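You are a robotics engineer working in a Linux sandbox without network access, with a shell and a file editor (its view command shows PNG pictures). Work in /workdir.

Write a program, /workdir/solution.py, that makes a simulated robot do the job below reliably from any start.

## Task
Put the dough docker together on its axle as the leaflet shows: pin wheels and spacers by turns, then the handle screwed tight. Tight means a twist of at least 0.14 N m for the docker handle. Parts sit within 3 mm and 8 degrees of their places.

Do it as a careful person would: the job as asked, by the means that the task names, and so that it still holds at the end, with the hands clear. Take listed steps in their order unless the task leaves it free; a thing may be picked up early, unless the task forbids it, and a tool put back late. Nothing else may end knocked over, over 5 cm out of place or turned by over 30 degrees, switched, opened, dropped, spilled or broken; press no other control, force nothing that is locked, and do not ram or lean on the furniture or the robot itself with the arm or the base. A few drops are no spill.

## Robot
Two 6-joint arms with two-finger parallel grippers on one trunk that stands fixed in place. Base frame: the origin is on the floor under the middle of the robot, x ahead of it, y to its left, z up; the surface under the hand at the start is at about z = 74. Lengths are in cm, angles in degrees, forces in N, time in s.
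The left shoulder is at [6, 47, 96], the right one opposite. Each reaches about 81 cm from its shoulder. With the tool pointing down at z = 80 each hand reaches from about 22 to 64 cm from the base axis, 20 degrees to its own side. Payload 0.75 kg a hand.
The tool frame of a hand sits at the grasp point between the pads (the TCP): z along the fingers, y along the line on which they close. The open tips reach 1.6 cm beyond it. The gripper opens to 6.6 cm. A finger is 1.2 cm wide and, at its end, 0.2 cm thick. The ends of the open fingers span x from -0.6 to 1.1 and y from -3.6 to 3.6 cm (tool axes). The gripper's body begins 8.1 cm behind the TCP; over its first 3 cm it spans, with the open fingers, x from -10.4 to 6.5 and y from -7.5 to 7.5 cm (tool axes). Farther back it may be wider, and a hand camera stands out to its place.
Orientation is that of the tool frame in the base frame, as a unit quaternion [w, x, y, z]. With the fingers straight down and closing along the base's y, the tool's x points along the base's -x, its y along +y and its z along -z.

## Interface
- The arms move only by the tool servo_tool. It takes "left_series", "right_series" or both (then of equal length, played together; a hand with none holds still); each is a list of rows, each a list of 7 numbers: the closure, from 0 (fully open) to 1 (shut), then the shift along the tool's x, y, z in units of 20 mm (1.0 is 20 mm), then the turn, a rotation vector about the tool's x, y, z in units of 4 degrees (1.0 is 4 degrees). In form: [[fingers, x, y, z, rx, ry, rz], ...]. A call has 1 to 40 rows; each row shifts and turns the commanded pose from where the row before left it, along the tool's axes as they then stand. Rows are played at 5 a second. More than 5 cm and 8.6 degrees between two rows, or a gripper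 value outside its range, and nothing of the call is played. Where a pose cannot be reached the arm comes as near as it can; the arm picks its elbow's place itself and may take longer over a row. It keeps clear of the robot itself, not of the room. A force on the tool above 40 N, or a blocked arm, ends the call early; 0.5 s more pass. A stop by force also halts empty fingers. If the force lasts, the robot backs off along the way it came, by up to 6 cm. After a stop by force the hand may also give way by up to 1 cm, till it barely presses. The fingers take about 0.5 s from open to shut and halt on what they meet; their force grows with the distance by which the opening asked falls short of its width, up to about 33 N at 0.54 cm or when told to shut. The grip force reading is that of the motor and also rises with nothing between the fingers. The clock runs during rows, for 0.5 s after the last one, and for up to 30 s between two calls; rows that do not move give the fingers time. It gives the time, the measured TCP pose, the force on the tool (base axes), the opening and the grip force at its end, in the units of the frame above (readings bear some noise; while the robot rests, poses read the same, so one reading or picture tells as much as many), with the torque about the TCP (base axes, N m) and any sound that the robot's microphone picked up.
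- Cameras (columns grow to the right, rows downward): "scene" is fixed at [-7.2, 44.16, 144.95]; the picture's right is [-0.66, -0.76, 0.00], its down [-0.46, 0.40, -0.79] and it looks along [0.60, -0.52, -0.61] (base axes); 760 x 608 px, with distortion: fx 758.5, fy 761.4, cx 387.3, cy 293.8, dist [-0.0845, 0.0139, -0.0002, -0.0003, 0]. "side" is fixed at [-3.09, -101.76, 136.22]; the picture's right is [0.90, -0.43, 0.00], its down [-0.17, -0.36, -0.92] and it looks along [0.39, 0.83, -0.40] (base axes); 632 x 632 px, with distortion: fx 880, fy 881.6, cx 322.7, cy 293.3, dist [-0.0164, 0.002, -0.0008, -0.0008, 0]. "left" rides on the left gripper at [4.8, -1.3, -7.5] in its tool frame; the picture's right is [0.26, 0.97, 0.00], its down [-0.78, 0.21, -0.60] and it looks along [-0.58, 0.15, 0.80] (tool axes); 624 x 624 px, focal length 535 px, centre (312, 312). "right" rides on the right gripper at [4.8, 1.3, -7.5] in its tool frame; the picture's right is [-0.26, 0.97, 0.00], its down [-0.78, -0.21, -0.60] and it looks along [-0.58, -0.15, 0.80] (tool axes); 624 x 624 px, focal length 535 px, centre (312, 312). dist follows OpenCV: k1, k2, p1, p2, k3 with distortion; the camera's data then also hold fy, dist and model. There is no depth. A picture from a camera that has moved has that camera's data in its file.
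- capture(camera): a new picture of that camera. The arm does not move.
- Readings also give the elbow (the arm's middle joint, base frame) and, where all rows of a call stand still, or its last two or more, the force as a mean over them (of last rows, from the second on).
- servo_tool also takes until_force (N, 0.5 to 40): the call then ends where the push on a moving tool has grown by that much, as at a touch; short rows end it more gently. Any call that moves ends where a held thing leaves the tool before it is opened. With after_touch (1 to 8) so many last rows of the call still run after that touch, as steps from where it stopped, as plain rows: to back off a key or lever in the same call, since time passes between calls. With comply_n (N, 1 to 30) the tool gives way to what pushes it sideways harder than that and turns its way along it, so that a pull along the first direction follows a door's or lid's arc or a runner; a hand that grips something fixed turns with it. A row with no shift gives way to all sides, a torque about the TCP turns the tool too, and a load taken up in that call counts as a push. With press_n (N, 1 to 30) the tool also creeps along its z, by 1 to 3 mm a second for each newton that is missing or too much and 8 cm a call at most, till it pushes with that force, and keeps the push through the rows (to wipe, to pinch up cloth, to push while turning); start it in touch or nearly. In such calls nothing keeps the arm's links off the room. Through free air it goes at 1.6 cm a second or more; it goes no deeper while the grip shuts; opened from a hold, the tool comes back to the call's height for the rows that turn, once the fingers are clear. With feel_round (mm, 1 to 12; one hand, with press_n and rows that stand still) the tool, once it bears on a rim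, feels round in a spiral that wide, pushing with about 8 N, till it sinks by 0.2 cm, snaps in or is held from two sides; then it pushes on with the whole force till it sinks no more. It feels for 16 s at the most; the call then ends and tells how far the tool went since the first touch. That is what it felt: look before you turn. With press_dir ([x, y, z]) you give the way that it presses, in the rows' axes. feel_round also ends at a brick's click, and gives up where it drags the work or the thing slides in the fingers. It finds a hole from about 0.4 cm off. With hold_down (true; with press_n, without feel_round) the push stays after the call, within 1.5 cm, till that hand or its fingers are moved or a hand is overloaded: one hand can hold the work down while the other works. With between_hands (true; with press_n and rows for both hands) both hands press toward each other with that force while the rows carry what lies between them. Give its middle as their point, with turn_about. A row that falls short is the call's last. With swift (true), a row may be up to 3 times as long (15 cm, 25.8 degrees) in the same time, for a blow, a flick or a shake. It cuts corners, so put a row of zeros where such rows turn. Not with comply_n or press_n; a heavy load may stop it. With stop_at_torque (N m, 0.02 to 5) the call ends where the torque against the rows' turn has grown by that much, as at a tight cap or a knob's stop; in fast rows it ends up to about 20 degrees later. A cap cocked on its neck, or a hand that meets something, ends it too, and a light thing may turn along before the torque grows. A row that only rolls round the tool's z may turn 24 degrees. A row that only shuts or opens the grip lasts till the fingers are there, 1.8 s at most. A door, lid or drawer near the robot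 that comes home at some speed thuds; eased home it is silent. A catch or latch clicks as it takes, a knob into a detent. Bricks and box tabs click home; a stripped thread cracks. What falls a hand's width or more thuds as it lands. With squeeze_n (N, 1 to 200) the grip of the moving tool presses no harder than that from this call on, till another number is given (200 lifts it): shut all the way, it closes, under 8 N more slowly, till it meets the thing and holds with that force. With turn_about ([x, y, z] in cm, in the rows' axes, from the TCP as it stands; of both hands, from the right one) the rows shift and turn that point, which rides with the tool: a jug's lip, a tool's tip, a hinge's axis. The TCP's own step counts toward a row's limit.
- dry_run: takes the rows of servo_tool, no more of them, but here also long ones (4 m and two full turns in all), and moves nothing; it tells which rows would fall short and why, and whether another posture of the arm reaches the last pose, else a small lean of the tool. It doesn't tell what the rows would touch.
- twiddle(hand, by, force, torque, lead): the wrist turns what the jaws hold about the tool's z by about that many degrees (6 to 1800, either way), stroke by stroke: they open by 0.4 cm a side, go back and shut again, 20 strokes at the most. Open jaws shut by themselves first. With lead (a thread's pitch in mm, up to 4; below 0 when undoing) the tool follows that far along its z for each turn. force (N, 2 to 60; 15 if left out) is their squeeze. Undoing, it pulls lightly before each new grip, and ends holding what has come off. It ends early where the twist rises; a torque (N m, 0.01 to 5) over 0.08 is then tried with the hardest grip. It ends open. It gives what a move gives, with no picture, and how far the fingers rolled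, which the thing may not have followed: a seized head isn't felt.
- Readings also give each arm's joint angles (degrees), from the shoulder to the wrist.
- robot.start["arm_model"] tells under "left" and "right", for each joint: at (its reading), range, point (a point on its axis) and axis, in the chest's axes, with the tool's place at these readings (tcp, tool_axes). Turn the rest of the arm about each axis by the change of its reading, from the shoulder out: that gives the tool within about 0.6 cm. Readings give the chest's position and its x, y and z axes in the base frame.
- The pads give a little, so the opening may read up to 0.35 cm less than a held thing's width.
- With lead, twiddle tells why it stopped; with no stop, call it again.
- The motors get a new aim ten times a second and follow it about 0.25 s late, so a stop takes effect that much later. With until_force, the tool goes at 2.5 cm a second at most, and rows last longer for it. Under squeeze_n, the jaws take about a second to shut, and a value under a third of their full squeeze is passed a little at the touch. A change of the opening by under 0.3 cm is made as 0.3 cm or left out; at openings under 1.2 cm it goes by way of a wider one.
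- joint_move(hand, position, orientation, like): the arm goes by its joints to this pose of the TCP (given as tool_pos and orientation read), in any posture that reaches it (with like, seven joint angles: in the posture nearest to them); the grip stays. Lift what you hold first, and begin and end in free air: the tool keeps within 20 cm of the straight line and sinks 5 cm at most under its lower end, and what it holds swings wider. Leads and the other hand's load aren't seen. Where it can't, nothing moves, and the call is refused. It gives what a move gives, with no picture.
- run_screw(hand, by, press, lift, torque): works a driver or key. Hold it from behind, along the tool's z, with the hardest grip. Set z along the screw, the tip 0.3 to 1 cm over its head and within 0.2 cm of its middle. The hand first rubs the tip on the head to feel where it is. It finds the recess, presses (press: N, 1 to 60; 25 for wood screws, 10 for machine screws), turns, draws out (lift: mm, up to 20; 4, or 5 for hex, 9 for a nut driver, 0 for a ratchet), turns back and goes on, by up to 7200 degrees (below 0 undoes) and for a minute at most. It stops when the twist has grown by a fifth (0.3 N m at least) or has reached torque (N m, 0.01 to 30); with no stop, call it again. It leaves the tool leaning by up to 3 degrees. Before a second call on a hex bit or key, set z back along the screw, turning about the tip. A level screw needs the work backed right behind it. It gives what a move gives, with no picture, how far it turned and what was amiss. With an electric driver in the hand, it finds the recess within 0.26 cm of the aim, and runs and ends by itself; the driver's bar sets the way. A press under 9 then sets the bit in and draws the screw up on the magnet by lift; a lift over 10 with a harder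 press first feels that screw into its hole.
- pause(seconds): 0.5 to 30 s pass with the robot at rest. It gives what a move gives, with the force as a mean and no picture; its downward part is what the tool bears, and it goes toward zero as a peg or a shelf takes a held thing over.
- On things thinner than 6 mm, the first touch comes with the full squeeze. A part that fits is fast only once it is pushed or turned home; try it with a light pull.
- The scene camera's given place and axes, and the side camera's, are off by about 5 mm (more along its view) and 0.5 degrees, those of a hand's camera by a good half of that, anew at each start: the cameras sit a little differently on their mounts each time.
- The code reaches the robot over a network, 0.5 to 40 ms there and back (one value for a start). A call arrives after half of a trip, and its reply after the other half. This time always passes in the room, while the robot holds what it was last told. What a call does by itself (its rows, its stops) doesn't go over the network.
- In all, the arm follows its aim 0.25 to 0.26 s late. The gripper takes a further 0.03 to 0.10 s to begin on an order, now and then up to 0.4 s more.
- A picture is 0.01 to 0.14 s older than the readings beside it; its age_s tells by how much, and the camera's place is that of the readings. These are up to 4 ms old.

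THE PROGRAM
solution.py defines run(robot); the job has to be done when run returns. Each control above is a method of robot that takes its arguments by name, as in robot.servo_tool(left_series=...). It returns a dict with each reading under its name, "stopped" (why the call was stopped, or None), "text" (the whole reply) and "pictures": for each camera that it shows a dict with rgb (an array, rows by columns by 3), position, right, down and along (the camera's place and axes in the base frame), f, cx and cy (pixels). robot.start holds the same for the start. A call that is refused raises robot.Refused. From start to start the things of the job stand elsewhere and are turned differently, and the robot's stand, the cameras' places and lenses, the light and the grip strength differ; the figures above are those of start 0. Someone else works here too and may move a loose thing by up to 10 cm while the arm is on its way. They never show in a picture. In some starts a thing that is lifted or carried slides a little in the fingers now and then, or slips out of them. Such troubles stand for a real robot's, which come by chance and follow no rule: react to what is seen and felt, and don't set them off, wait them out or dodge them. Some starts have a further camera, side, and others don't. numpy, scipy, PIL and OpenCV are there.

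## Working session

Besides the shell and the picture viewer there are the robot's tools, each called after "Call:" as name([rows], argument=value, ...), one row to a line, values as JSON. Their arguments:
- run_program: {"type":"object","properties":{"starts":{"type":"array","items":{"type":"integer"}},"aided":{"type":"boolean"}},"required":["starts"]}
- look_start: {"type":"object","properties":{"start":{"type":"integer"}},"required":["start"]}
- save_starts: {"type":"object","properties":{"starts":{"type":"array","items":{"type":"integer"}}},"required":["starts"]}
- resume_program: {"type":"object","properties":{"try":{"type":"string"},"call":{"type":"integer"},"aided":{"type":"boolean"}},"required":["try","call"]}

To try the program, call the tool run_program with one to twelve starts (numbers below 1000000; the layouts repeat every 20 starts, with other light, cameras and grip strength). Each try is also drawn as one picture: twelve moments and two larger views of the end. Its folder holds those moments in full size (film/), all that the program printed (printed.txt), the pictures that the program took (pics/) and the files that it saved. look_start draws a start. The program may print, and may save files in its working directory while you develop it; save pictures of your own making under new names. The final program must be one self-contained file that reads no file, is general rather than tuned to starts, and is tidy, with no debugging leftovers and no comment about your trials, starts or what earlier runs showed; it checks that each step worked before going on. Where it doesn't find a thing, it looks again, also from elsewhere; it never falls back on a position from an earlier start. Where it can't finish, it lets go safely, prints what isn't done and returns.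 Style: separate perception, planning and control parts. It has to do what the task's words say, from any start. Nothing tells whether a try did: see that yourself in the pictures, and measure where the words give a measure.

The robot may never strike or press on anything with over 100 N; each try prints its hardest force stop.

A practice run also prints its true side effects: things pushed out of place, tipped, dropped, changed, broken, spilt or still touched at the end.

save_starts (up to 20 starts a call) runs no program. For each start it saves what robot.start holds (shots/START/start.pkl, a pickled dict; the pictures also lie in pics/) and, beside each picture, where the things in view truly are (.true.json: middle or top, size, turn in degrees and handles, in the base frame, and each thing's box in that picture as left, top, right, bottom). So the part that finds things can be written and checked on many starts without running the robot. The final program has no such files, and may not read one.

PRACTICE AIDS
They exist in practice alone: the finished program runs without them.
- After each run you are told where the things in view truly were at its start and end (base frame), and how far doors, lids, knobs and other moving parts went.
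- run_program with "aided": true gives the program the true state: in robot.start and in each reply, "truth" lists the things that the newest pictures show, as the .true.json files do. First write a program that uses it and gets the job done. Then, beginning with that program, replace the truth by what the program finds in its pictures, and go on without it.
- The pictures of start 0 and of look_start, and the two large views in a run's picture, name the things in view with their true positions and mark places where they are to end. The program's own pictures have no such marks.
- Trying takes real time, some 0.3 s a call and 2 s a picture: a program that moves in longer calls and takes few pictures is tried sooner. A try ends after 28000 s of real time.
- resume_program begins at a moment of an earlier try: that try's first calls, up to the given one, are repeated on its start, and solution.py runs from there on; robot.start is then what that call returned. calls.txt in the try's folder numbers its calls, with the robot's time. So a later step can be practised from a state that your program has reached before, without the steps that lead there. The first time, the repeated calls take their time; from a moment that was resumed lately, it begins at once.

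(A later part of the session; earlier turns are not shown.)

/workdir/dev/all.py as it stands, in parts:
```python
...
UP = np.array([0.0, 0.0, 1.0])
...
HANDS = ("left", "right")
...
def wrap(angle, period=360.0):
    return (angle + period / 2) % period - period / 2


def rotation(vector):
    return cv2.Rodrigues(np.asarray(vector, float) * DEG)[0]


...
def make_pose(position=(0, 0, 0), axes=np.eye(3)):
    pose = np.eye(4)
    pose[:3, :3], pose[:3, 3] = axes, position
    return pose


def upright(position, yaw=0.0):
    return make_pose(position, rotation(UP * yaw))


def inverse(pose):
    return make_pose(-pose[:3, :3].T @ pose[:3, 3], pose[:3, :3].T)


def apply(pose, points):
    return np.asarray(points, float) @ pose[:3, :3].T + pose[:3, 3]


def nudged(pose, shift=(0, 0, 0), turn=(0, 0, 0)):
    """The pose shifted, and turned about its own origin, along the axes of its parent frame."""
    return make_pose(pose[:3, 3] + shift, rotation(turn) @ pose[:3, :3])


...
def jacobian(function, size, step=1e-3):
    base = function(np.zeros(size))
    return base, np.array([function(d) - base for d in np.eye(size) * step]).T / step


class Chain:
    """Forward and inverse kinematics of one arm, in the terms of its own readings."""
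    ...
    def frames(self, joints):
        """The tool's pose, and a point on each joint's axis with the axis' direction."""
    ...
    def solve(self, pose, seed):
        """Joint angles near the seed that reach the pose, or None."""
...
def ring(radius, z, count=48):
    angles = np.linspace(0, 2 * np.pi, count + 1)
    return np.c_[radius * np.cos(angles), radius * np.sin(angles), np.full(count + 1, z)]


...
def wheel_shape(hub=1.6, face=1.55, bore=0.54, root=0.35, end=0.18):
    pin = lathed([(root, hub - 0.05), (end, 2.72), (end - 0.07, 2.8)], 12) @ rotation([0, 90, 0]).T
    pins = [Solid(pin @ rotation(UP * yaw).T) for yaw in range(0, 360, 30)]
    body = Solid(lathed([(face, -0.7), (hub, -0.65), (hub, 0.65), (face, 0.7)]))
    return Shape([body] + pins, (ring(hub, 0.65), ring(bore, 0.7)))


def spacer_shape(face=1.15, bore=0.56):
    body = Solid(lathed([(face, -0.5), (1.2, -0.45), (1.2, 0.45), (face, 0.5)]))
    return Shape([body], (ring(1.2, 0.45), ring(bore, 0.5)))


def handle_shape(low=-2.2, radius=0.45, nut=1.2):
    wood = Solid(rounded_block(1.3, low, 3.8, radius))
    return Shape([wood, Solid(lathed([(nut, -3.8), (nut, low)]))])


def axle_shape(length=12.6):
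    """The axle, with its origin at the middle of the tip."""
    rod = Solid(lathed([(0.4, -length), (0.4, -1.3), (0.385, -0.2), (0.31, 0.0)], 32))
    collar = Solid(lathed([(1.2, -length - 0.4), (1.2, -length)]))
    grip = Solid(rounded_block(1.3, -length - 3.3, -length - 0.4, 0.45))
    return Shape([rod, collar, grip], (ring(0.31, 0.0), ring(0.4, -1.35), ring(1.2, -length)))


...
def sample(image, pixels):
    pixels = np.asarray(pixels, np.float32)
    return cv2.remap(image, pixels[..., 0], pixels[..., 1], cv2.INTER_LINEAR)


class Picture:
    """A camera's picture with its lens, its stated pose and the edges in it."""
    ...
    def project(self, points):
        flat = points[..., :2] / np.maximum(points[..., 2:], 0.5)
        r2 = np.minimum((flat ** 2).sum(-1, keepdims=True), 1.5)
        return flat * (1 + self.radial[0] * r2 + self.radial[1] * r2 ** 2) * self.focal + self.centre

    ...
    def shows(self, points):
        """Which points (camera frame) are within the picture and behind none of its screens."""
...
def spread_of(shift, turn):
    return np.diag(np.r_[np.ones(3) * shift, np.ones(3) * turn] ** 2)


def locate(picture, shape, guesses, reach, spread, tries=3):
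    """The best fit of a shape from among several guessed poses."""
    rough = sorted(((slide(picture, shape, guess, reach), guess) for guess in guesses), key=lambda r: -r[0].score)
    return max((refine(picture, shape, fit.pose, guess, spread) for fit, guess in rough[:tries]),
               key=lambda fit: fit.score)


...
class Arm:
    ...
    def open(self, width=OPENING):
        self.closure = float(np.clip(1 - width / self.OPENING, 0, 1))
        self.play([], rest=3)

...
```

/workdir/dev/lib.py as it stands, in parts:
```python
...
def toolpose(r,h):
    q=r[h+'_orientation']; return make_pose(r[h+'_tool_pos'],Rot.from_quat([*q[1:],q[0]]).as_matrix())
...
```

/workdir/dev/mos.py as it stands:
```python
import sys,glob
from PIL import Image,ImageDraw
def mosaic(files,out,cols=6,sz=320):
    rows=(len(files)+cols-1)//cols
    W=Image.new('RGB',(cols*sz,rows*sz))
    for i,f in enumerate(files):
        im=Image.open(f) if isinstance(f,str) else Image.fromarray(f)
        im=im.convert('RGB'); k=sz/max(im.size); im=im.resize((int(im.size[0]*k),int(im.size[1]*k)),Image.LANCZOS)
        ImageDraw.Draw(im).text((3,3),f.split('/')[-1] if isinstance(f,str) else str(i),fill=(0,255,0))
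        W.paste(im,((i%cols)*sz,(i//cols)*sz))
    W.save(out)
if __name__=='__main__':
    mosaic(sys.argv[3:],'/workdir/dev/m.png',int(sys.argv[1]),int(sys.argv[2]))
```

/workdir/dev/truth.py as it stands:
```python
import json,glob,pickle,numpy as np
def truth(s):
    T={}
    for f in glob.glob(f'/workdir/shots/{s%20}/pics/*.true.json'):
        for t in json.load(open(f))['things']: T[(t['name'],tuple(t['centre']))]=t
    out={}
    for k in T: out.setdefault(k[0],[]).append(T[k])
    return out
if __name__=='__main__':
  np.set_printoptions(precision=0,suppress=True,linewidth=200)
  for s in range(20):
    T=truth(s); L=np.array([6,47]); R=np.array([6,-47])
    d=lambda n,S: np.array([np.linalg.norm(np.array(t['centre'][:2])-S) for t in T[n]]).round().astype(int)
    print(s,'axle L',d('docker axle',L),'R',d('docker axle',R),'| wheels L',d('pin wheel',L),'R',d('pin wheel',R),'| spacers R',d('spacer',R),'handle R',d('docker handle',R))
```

View /workdir/dev/m.png

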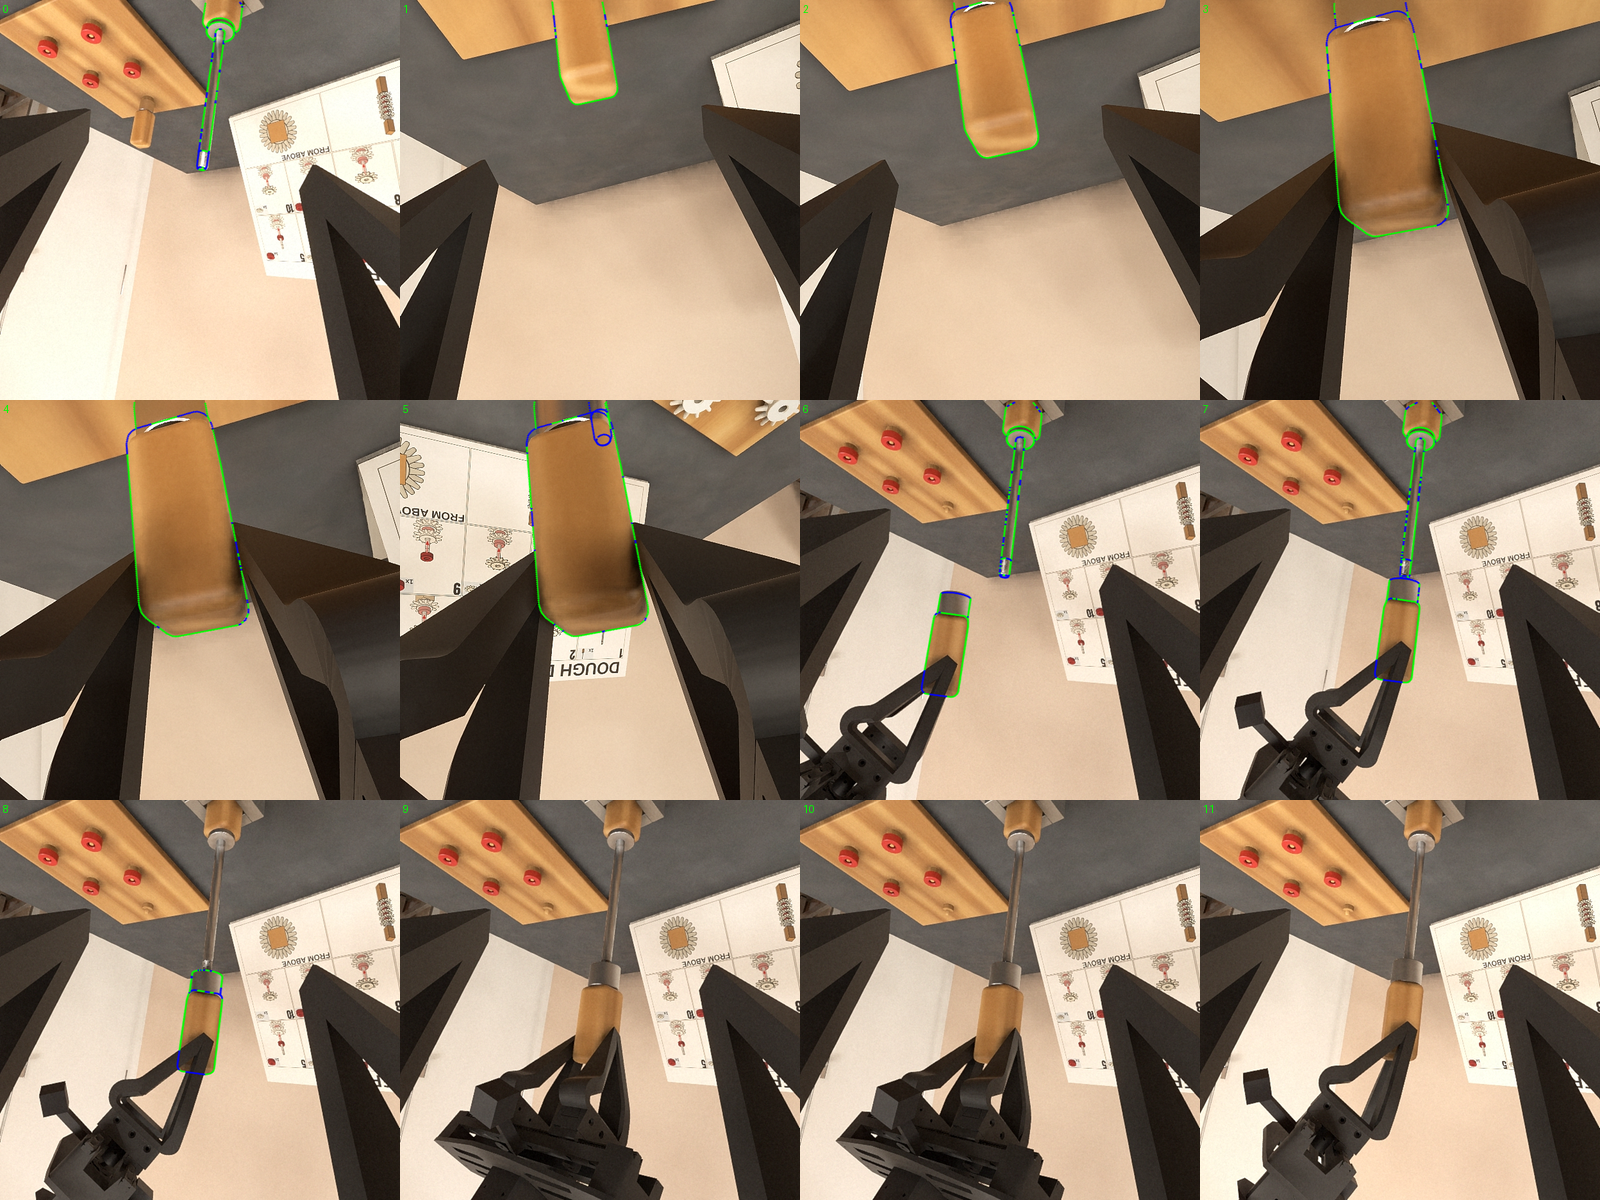

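```bash
cd /workdir
python3 dev/mos.py 5 320 $(for i in $(seq 0 19); do echo shots/$i/pics/000_scene.png; done); cd dev; cat > c1.py <<'E'
from lib import *
D={}
for s in range(20):
    S=pickle.load(open(f'/workdir/shots/{s}/start.pkl','rb')); T=truth(s)
    for c in('scene','side'):
        if c not in S['pictures']: continue
        pic=Picture(S['pictures'][c]); C=inverse(pic.stated)
        for n,sh,pr in(('pin wheel',wheel_shape(),ring(1.1,.7,8)),('spacer',spacer_shape(),ring(.8,.2,8)),('docker handle',handle_shape(),np.outer(np.linspace(-1.5,3,8),UP)),('docker axle',axle_shape(),ring(.6,-15.3,8))):
            for t in T[n][:2]:
                W=upright([*t['centre'][:2],95 if 'axle' in n else t['centre'][2]],t['yaw']); G=C@W
                if not pic.shows(G[None,:3,3])[0]: continue
                f=locate(pic,sh,[G],24,spread_of(1,.7))
                if f.score>.45: D.setdefault(n,[]).append([f.score,*cv2.cvtColor(np.median(sample(pic.smooth,pic.project(apply(f.pose,pr))[None]),1)[None],cv2.COLOR_RGB2HSV)[0,0]])
                else: print(s,c,n,'%.2f'%f.score,end=' | ')
print()
for n in D:
    a=np.array(D[n]); a[:,1]=wrap(a[:,1]); print(n,len(a)); print(np.percentile(a,[0,5,50,95,100],axis=0).T)
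E
python3 c1.py
```

```text
2 scene docker handle 0.40 | 2 scene docker axle 0.41 | 3 scene docker axle 0.45 | 4 scene docker handle 0.03 | 4 scene docker axle 0.39 | 4 side spacer 0.14 | 5 scene docker handle 0.38 | 5 side docker axle 0.42 | 6 scene docker handle 0.25 | 7 scene pin wheel 0.31 | 7 side spacer 0.45 | 8 scene docker handle 0.40 | 9 side docker handle 0.38 | 11 scene pin wheel 0.13 | 11 scene docker handle 0.41 | 12 side spacer 0.20 | 13 scene docker handle 0.32 | 14 scene docker handle 0.36 | 15 scene docker handle 0.16 | 15 side spacer 0.17 | 16 scene docker handle 0.37 | 17 scene spacer -0.05 | 18 scene docker handle 0.40 | 18 scene docker axle 0.35 | 18 side pin wheel 0.27 | 18 side pin wheel 0.01 | 19 side pin wheel 0.10 | 
pin wheel 75
[[   0.46    0.48    0.63    0.75    0.8 ]
 [-132.84   30.44   39.32  107.26  149.53]
 [   0.      0.02    0.11    0.22    0.23]
 [ 170.56  210.25  242.01  254.55  254.77]]
spacer 75
[[  0.51   0.56   0.75   0.87   0.91]
 [  1.7    3.58   5.64   8.49  10.12]
 [  0.55   0.61   0.69   0.76   0.79]
 [ 82.16 130.17 184.38 219.88 231.07]]
docker handle 28
[[  0.45   0.48   0.66   0.78   0.8 ]
 [ 28.5   29.07  30.14  32.18  32.79]
 [  0.53   0.54   0.6    0.65   0.67]
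 [ 90.13 115.17 162.4  200.39 215.34]]
docker axle 35
[[  0.45   0.47   0.55   0.66   0.68]
 [ 28.04  28.23  30.42  32.38  39.19]
 [  0.48   0.5    0.6    0.64   0.68]
 [ 86.04 101.9  135.01 172.53 181.73]]
```

View /workdir/dev/m.png

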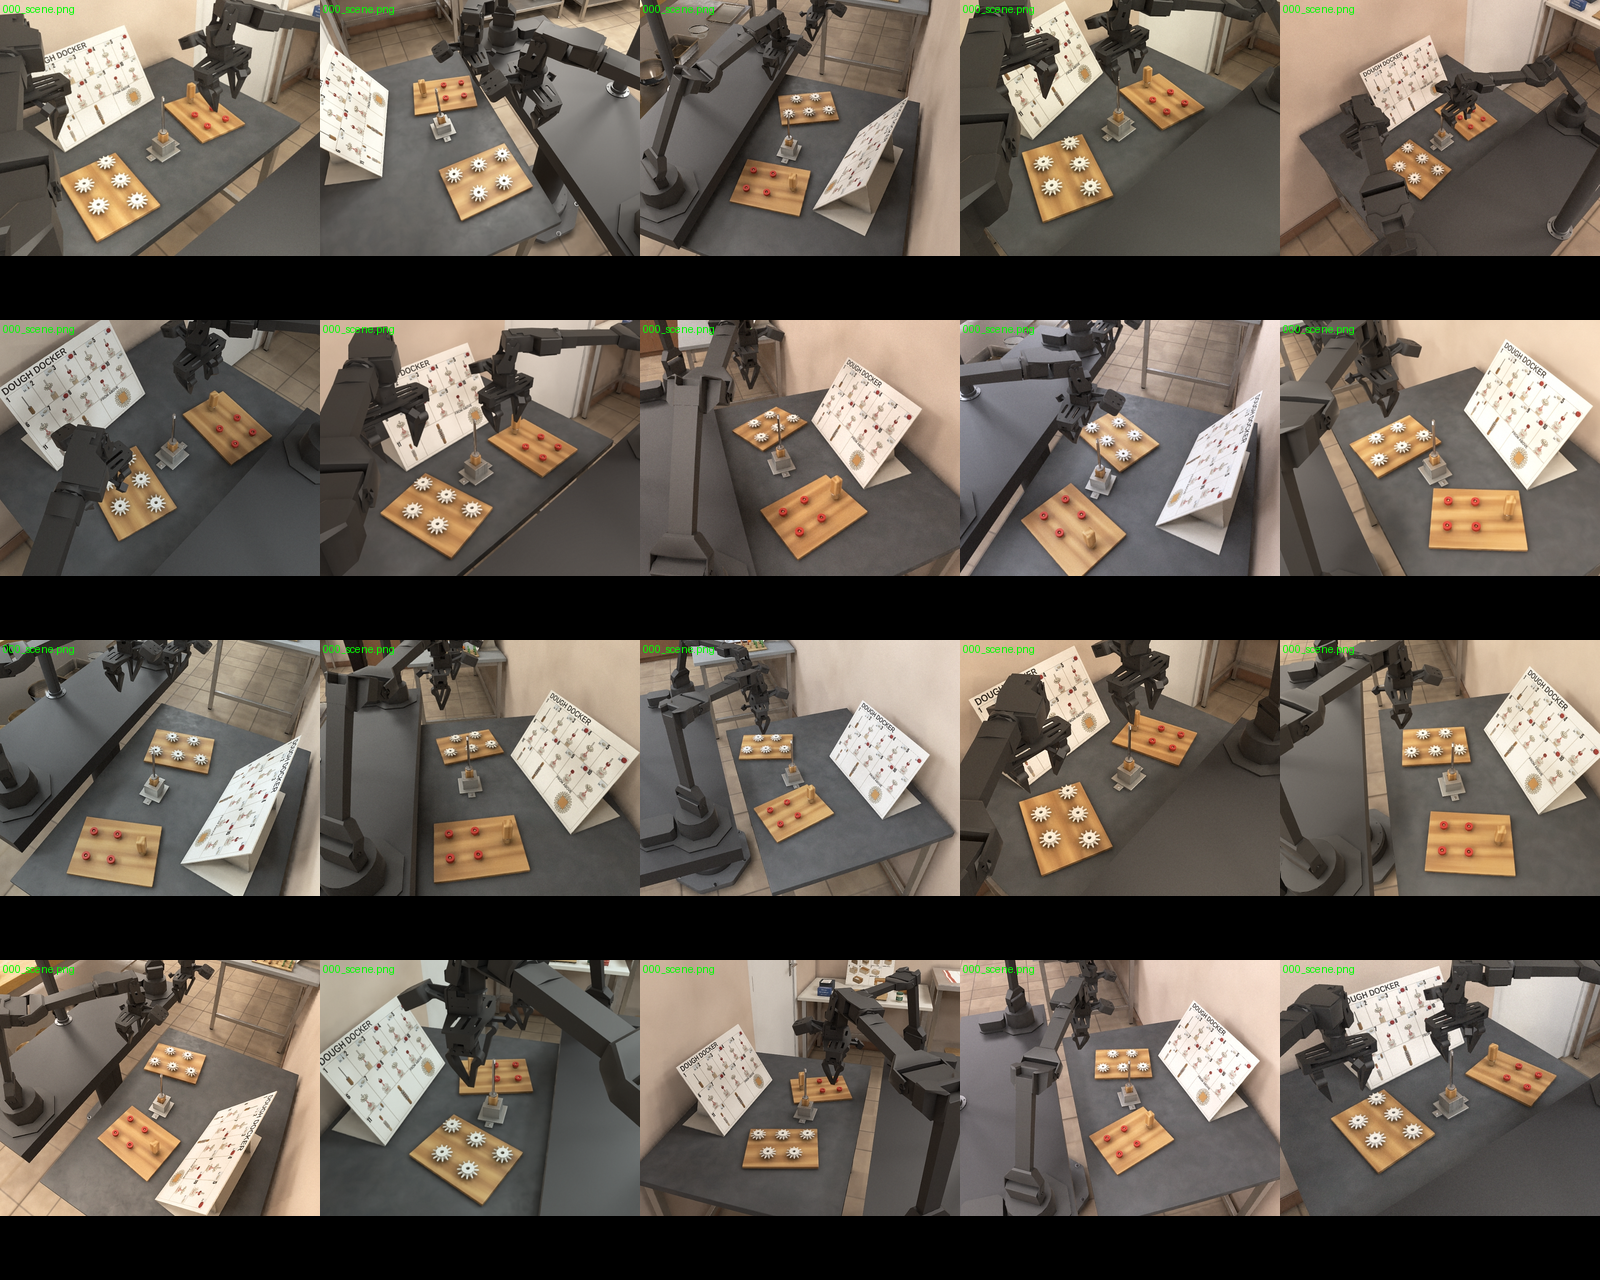

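```bash
cd /workdir/dev && cat > c2.py <<'E'
from lib import *
out=[]
for s,c in[(5,'scene'),(5,'side'),(10,'scene'),(10,'side'),(12,'scene'),(3,'scene'),(2,'scene'),(17,'scene')]:
    S=pickle.load(open(f'/workdir/shots/{s}/start.pkl','rb'))
    if c not in S['pictures']: continue
    pic=Picture(S['pictures'][c]); T=inverse(pic.stated)
    k=6; u,v=np.meshgrid(np.arange(-20*k,45*k)/k,np.arange(-65*k,65*k)/k)
    im=(255*(sample(pic.rgb,pic.project(apply(T,np.stack([u,v,0*u+83.3],-1))))/255)**.6).astype(np.uint8).copy()
    for a in range(-20,45,5):
        for b in range(-60,65,10):
            cv2.circle(im,((a+20)*k,(b+65)*k),1,(255,0,0),-1)
            if b==0 and a%10==0: cv2.putText(im,f'{a}',((a+20)*k+3,(b+65)*k),0,.45,(0,0,255))
    out.append(im)
while len(out)<8: out.append(0*out[0])
cv2.imwrite('m.png',np.vstack([np.hstack(out[:4]),np.hstack(out[4:])])[...,::-1])
E
python3 c2.py
```

```text
(no output)
```

View /workdir/dev/m.png

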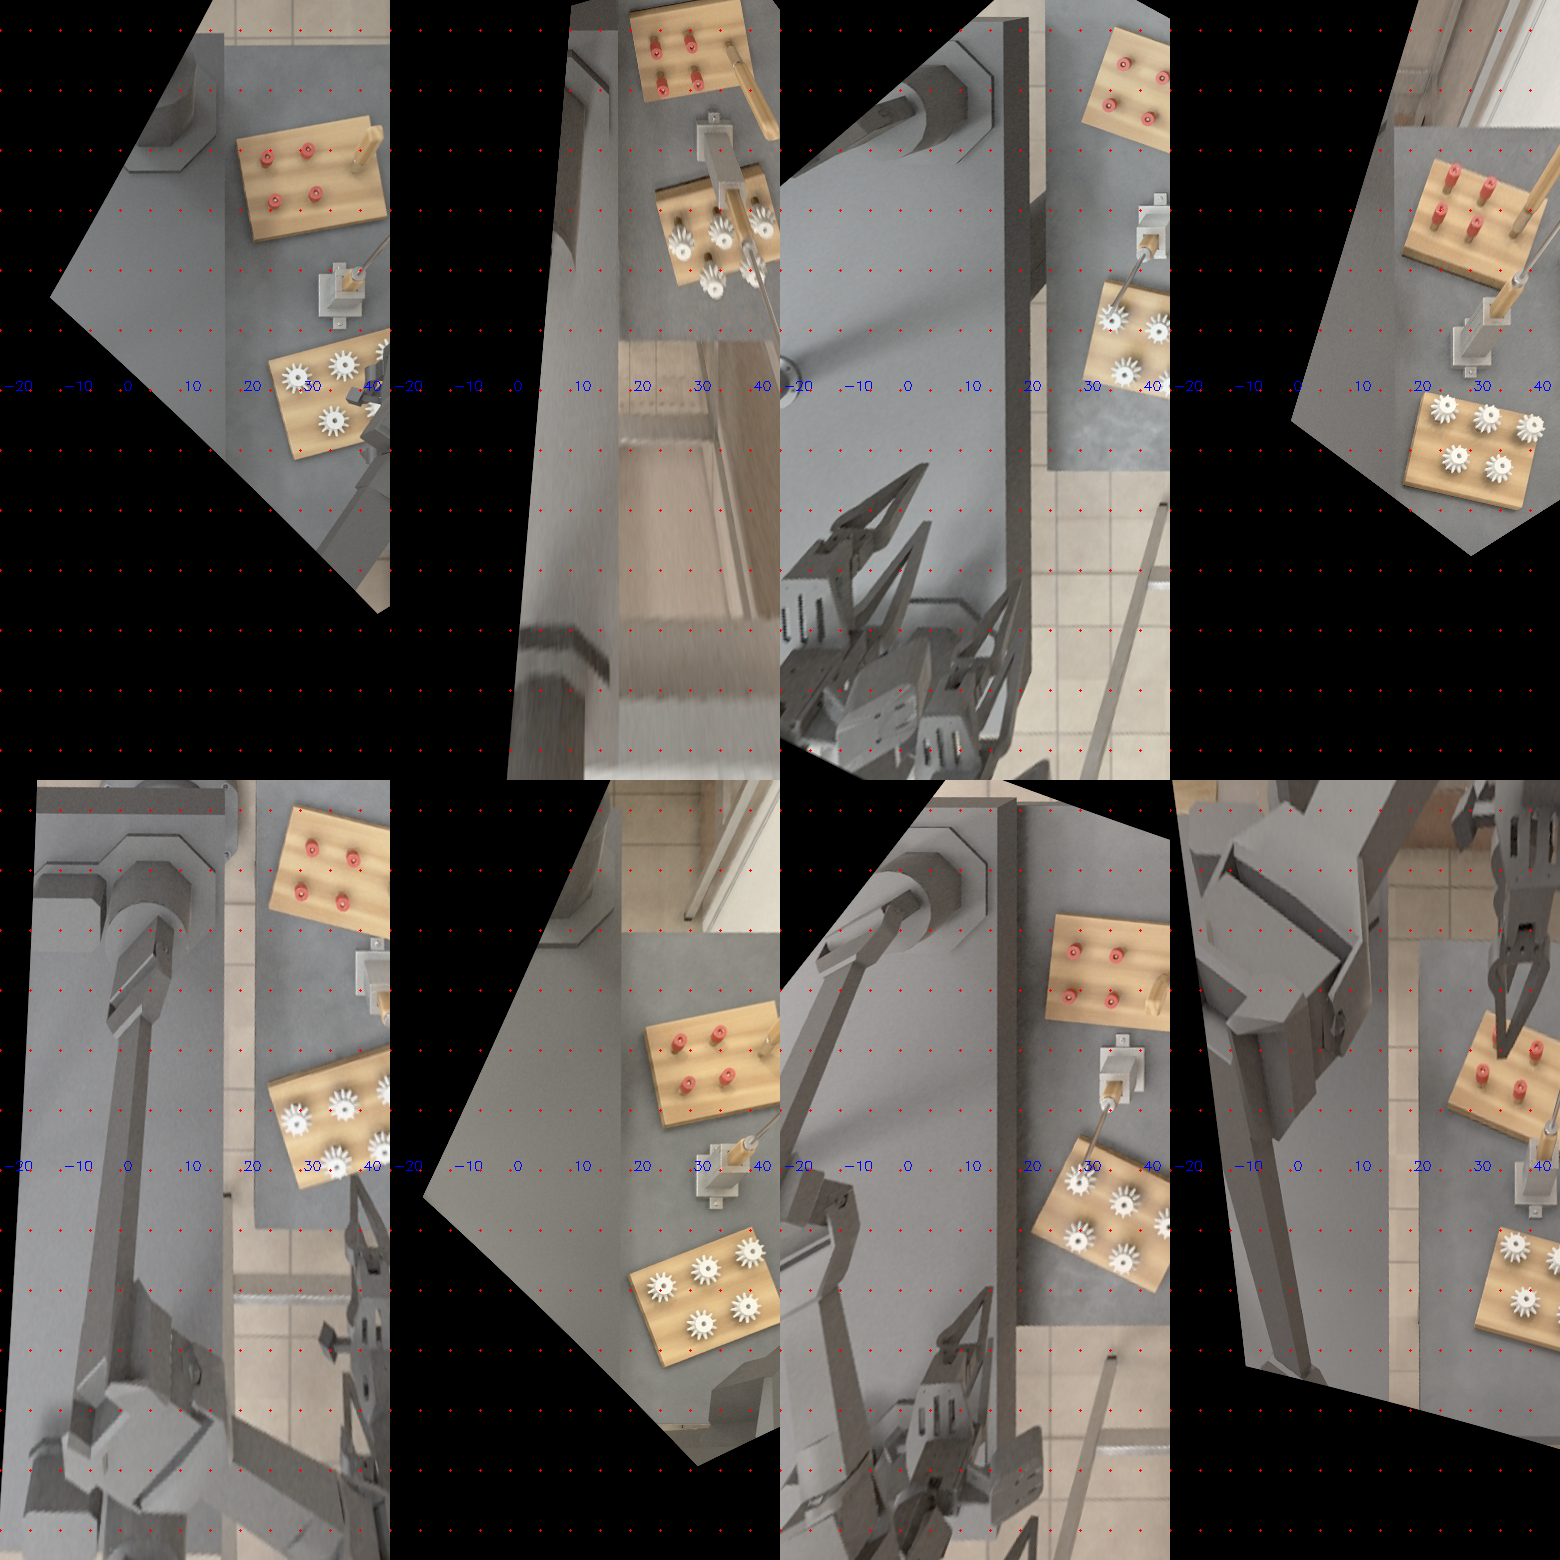

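```bash
cd /workdir/dev; cat > k1.py <<'E'
from lib import *
from scipy.optimize import least_squares
for run in('006_start3','008_start0','007_start2'):
  L=pickle.load(open(f'/workdir/runs/{run}/log.pkl','rb'))
  for h in HANDS:
    ch=Chain(L['start']['arm_model'][h],make_pose([0,0,96])); P=np.eye(4); D=[]; P0=toolpose(L['start'],h)
    for c in L['calls']:
        if c['h']!=h: continue
        if h+'_series' not in c['a'] or c['r']['stopped']: break
        for r in c['a'][h+'_series']:
            if np.abs(r[1:]).max()>1e-6: Pp=P
            P=P@make_pose(np.array(r[1:4])*2,rotation(np.array(r[4:])*4))
        if c['q'][4]>25: D.append((P,Pp,c['q']))
    if len(D)<15: continue
    Q=np.array([d[2] for d in D]); G=[]
    for q in Q:
        tool,Pt,A=ch.frames(q); com=[(Pt[4]*2+Pt[2])/3,(Pt[4]*2+Pt[2])/3,(Pt[4]*3+Pt[2])/4]+[(Pt[4]+tool[:3,3])/2]*3; G.append(np.einsum('ij,ij->i',np.cross(com-Pt,-UP),A)/[1,35,22,5,5,5])
    G=np.array(G)
    def cmd(x): return np.array([ch.solve(nudged(P0,x[:3],x[3:6])@d[0],d[2]) for d in D])
    S=np.sign(cmd(np.zeros(6))-np.array([ch.solve(P0@d[1],d[2]) for d in D])); big=np.abs(np.diff(Q,axis=0,prepend=Q[:1]))>1.0
    def f(x): return np.r_[((cmd(x)-Q-G*x[6:12]-S*x[12:18])*big).ravel(),x*.05]
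    r=least_squares(f,np.zeros(18),loss='soft_l1',f_scale=.2,diff_step=None,jac=lambda x:jacobian(lambda d:f(x+d),18,.02)[1],max_nfev=8); e=r.fun[:-18].reshape(-1,6)
    print(run,h,len(D),'off',r.x[:6],'sag',r.x[6:12],'half',r.x[12:],'res',np.sqrt((e**2).sum(0)/big.sum(0)))
E
python3 k1.py
```

```text
006_start3 left 25 off [-0.23 -0.01  0.89 -0.89 -1.15 -0.1 ] sag [ 0.   -1.53 -0.37  0.07  0.02  0.  ] half [0.23 0.83 0.22 0.18 0.19 0.3 ] res [0.04 0.19 0.38 0.04 0.32 0.08]
006_start3 right 21 off [-0.13 -0.07  0.77  1.16 -0.64  0.06] sag [ 0.   -1.21  0.51  0.77 -0.98 -0.  ] half [ 0.2   0.69  0.36  0.05 -0.01  0.31] res [0.39 0.1  0.13 0.05 0.11 0.03]
008_start0 right 91 off [-0.07 -0.11  0.4   0.59  0.27  0.01] sag [-0.   -0.83 -0.05  0.11 -0.11  0.  ] half [0.21 1.07 0.59 0.29 0.22 0.24] res [0.12 0.22 0.4  0.26 0.29 0.24]
007_start2 right 39 off [-0.07 -0.15  1.28  1.51 -0.71 -0.13] sag [ 0.   -1.26 -0.7  -0.02  1.44  0.  ] half [0.21 0.7  0.51 0.18 0.21 0.19] res [0.   0.12 0.11 0.   0.1  0.2 ]
```

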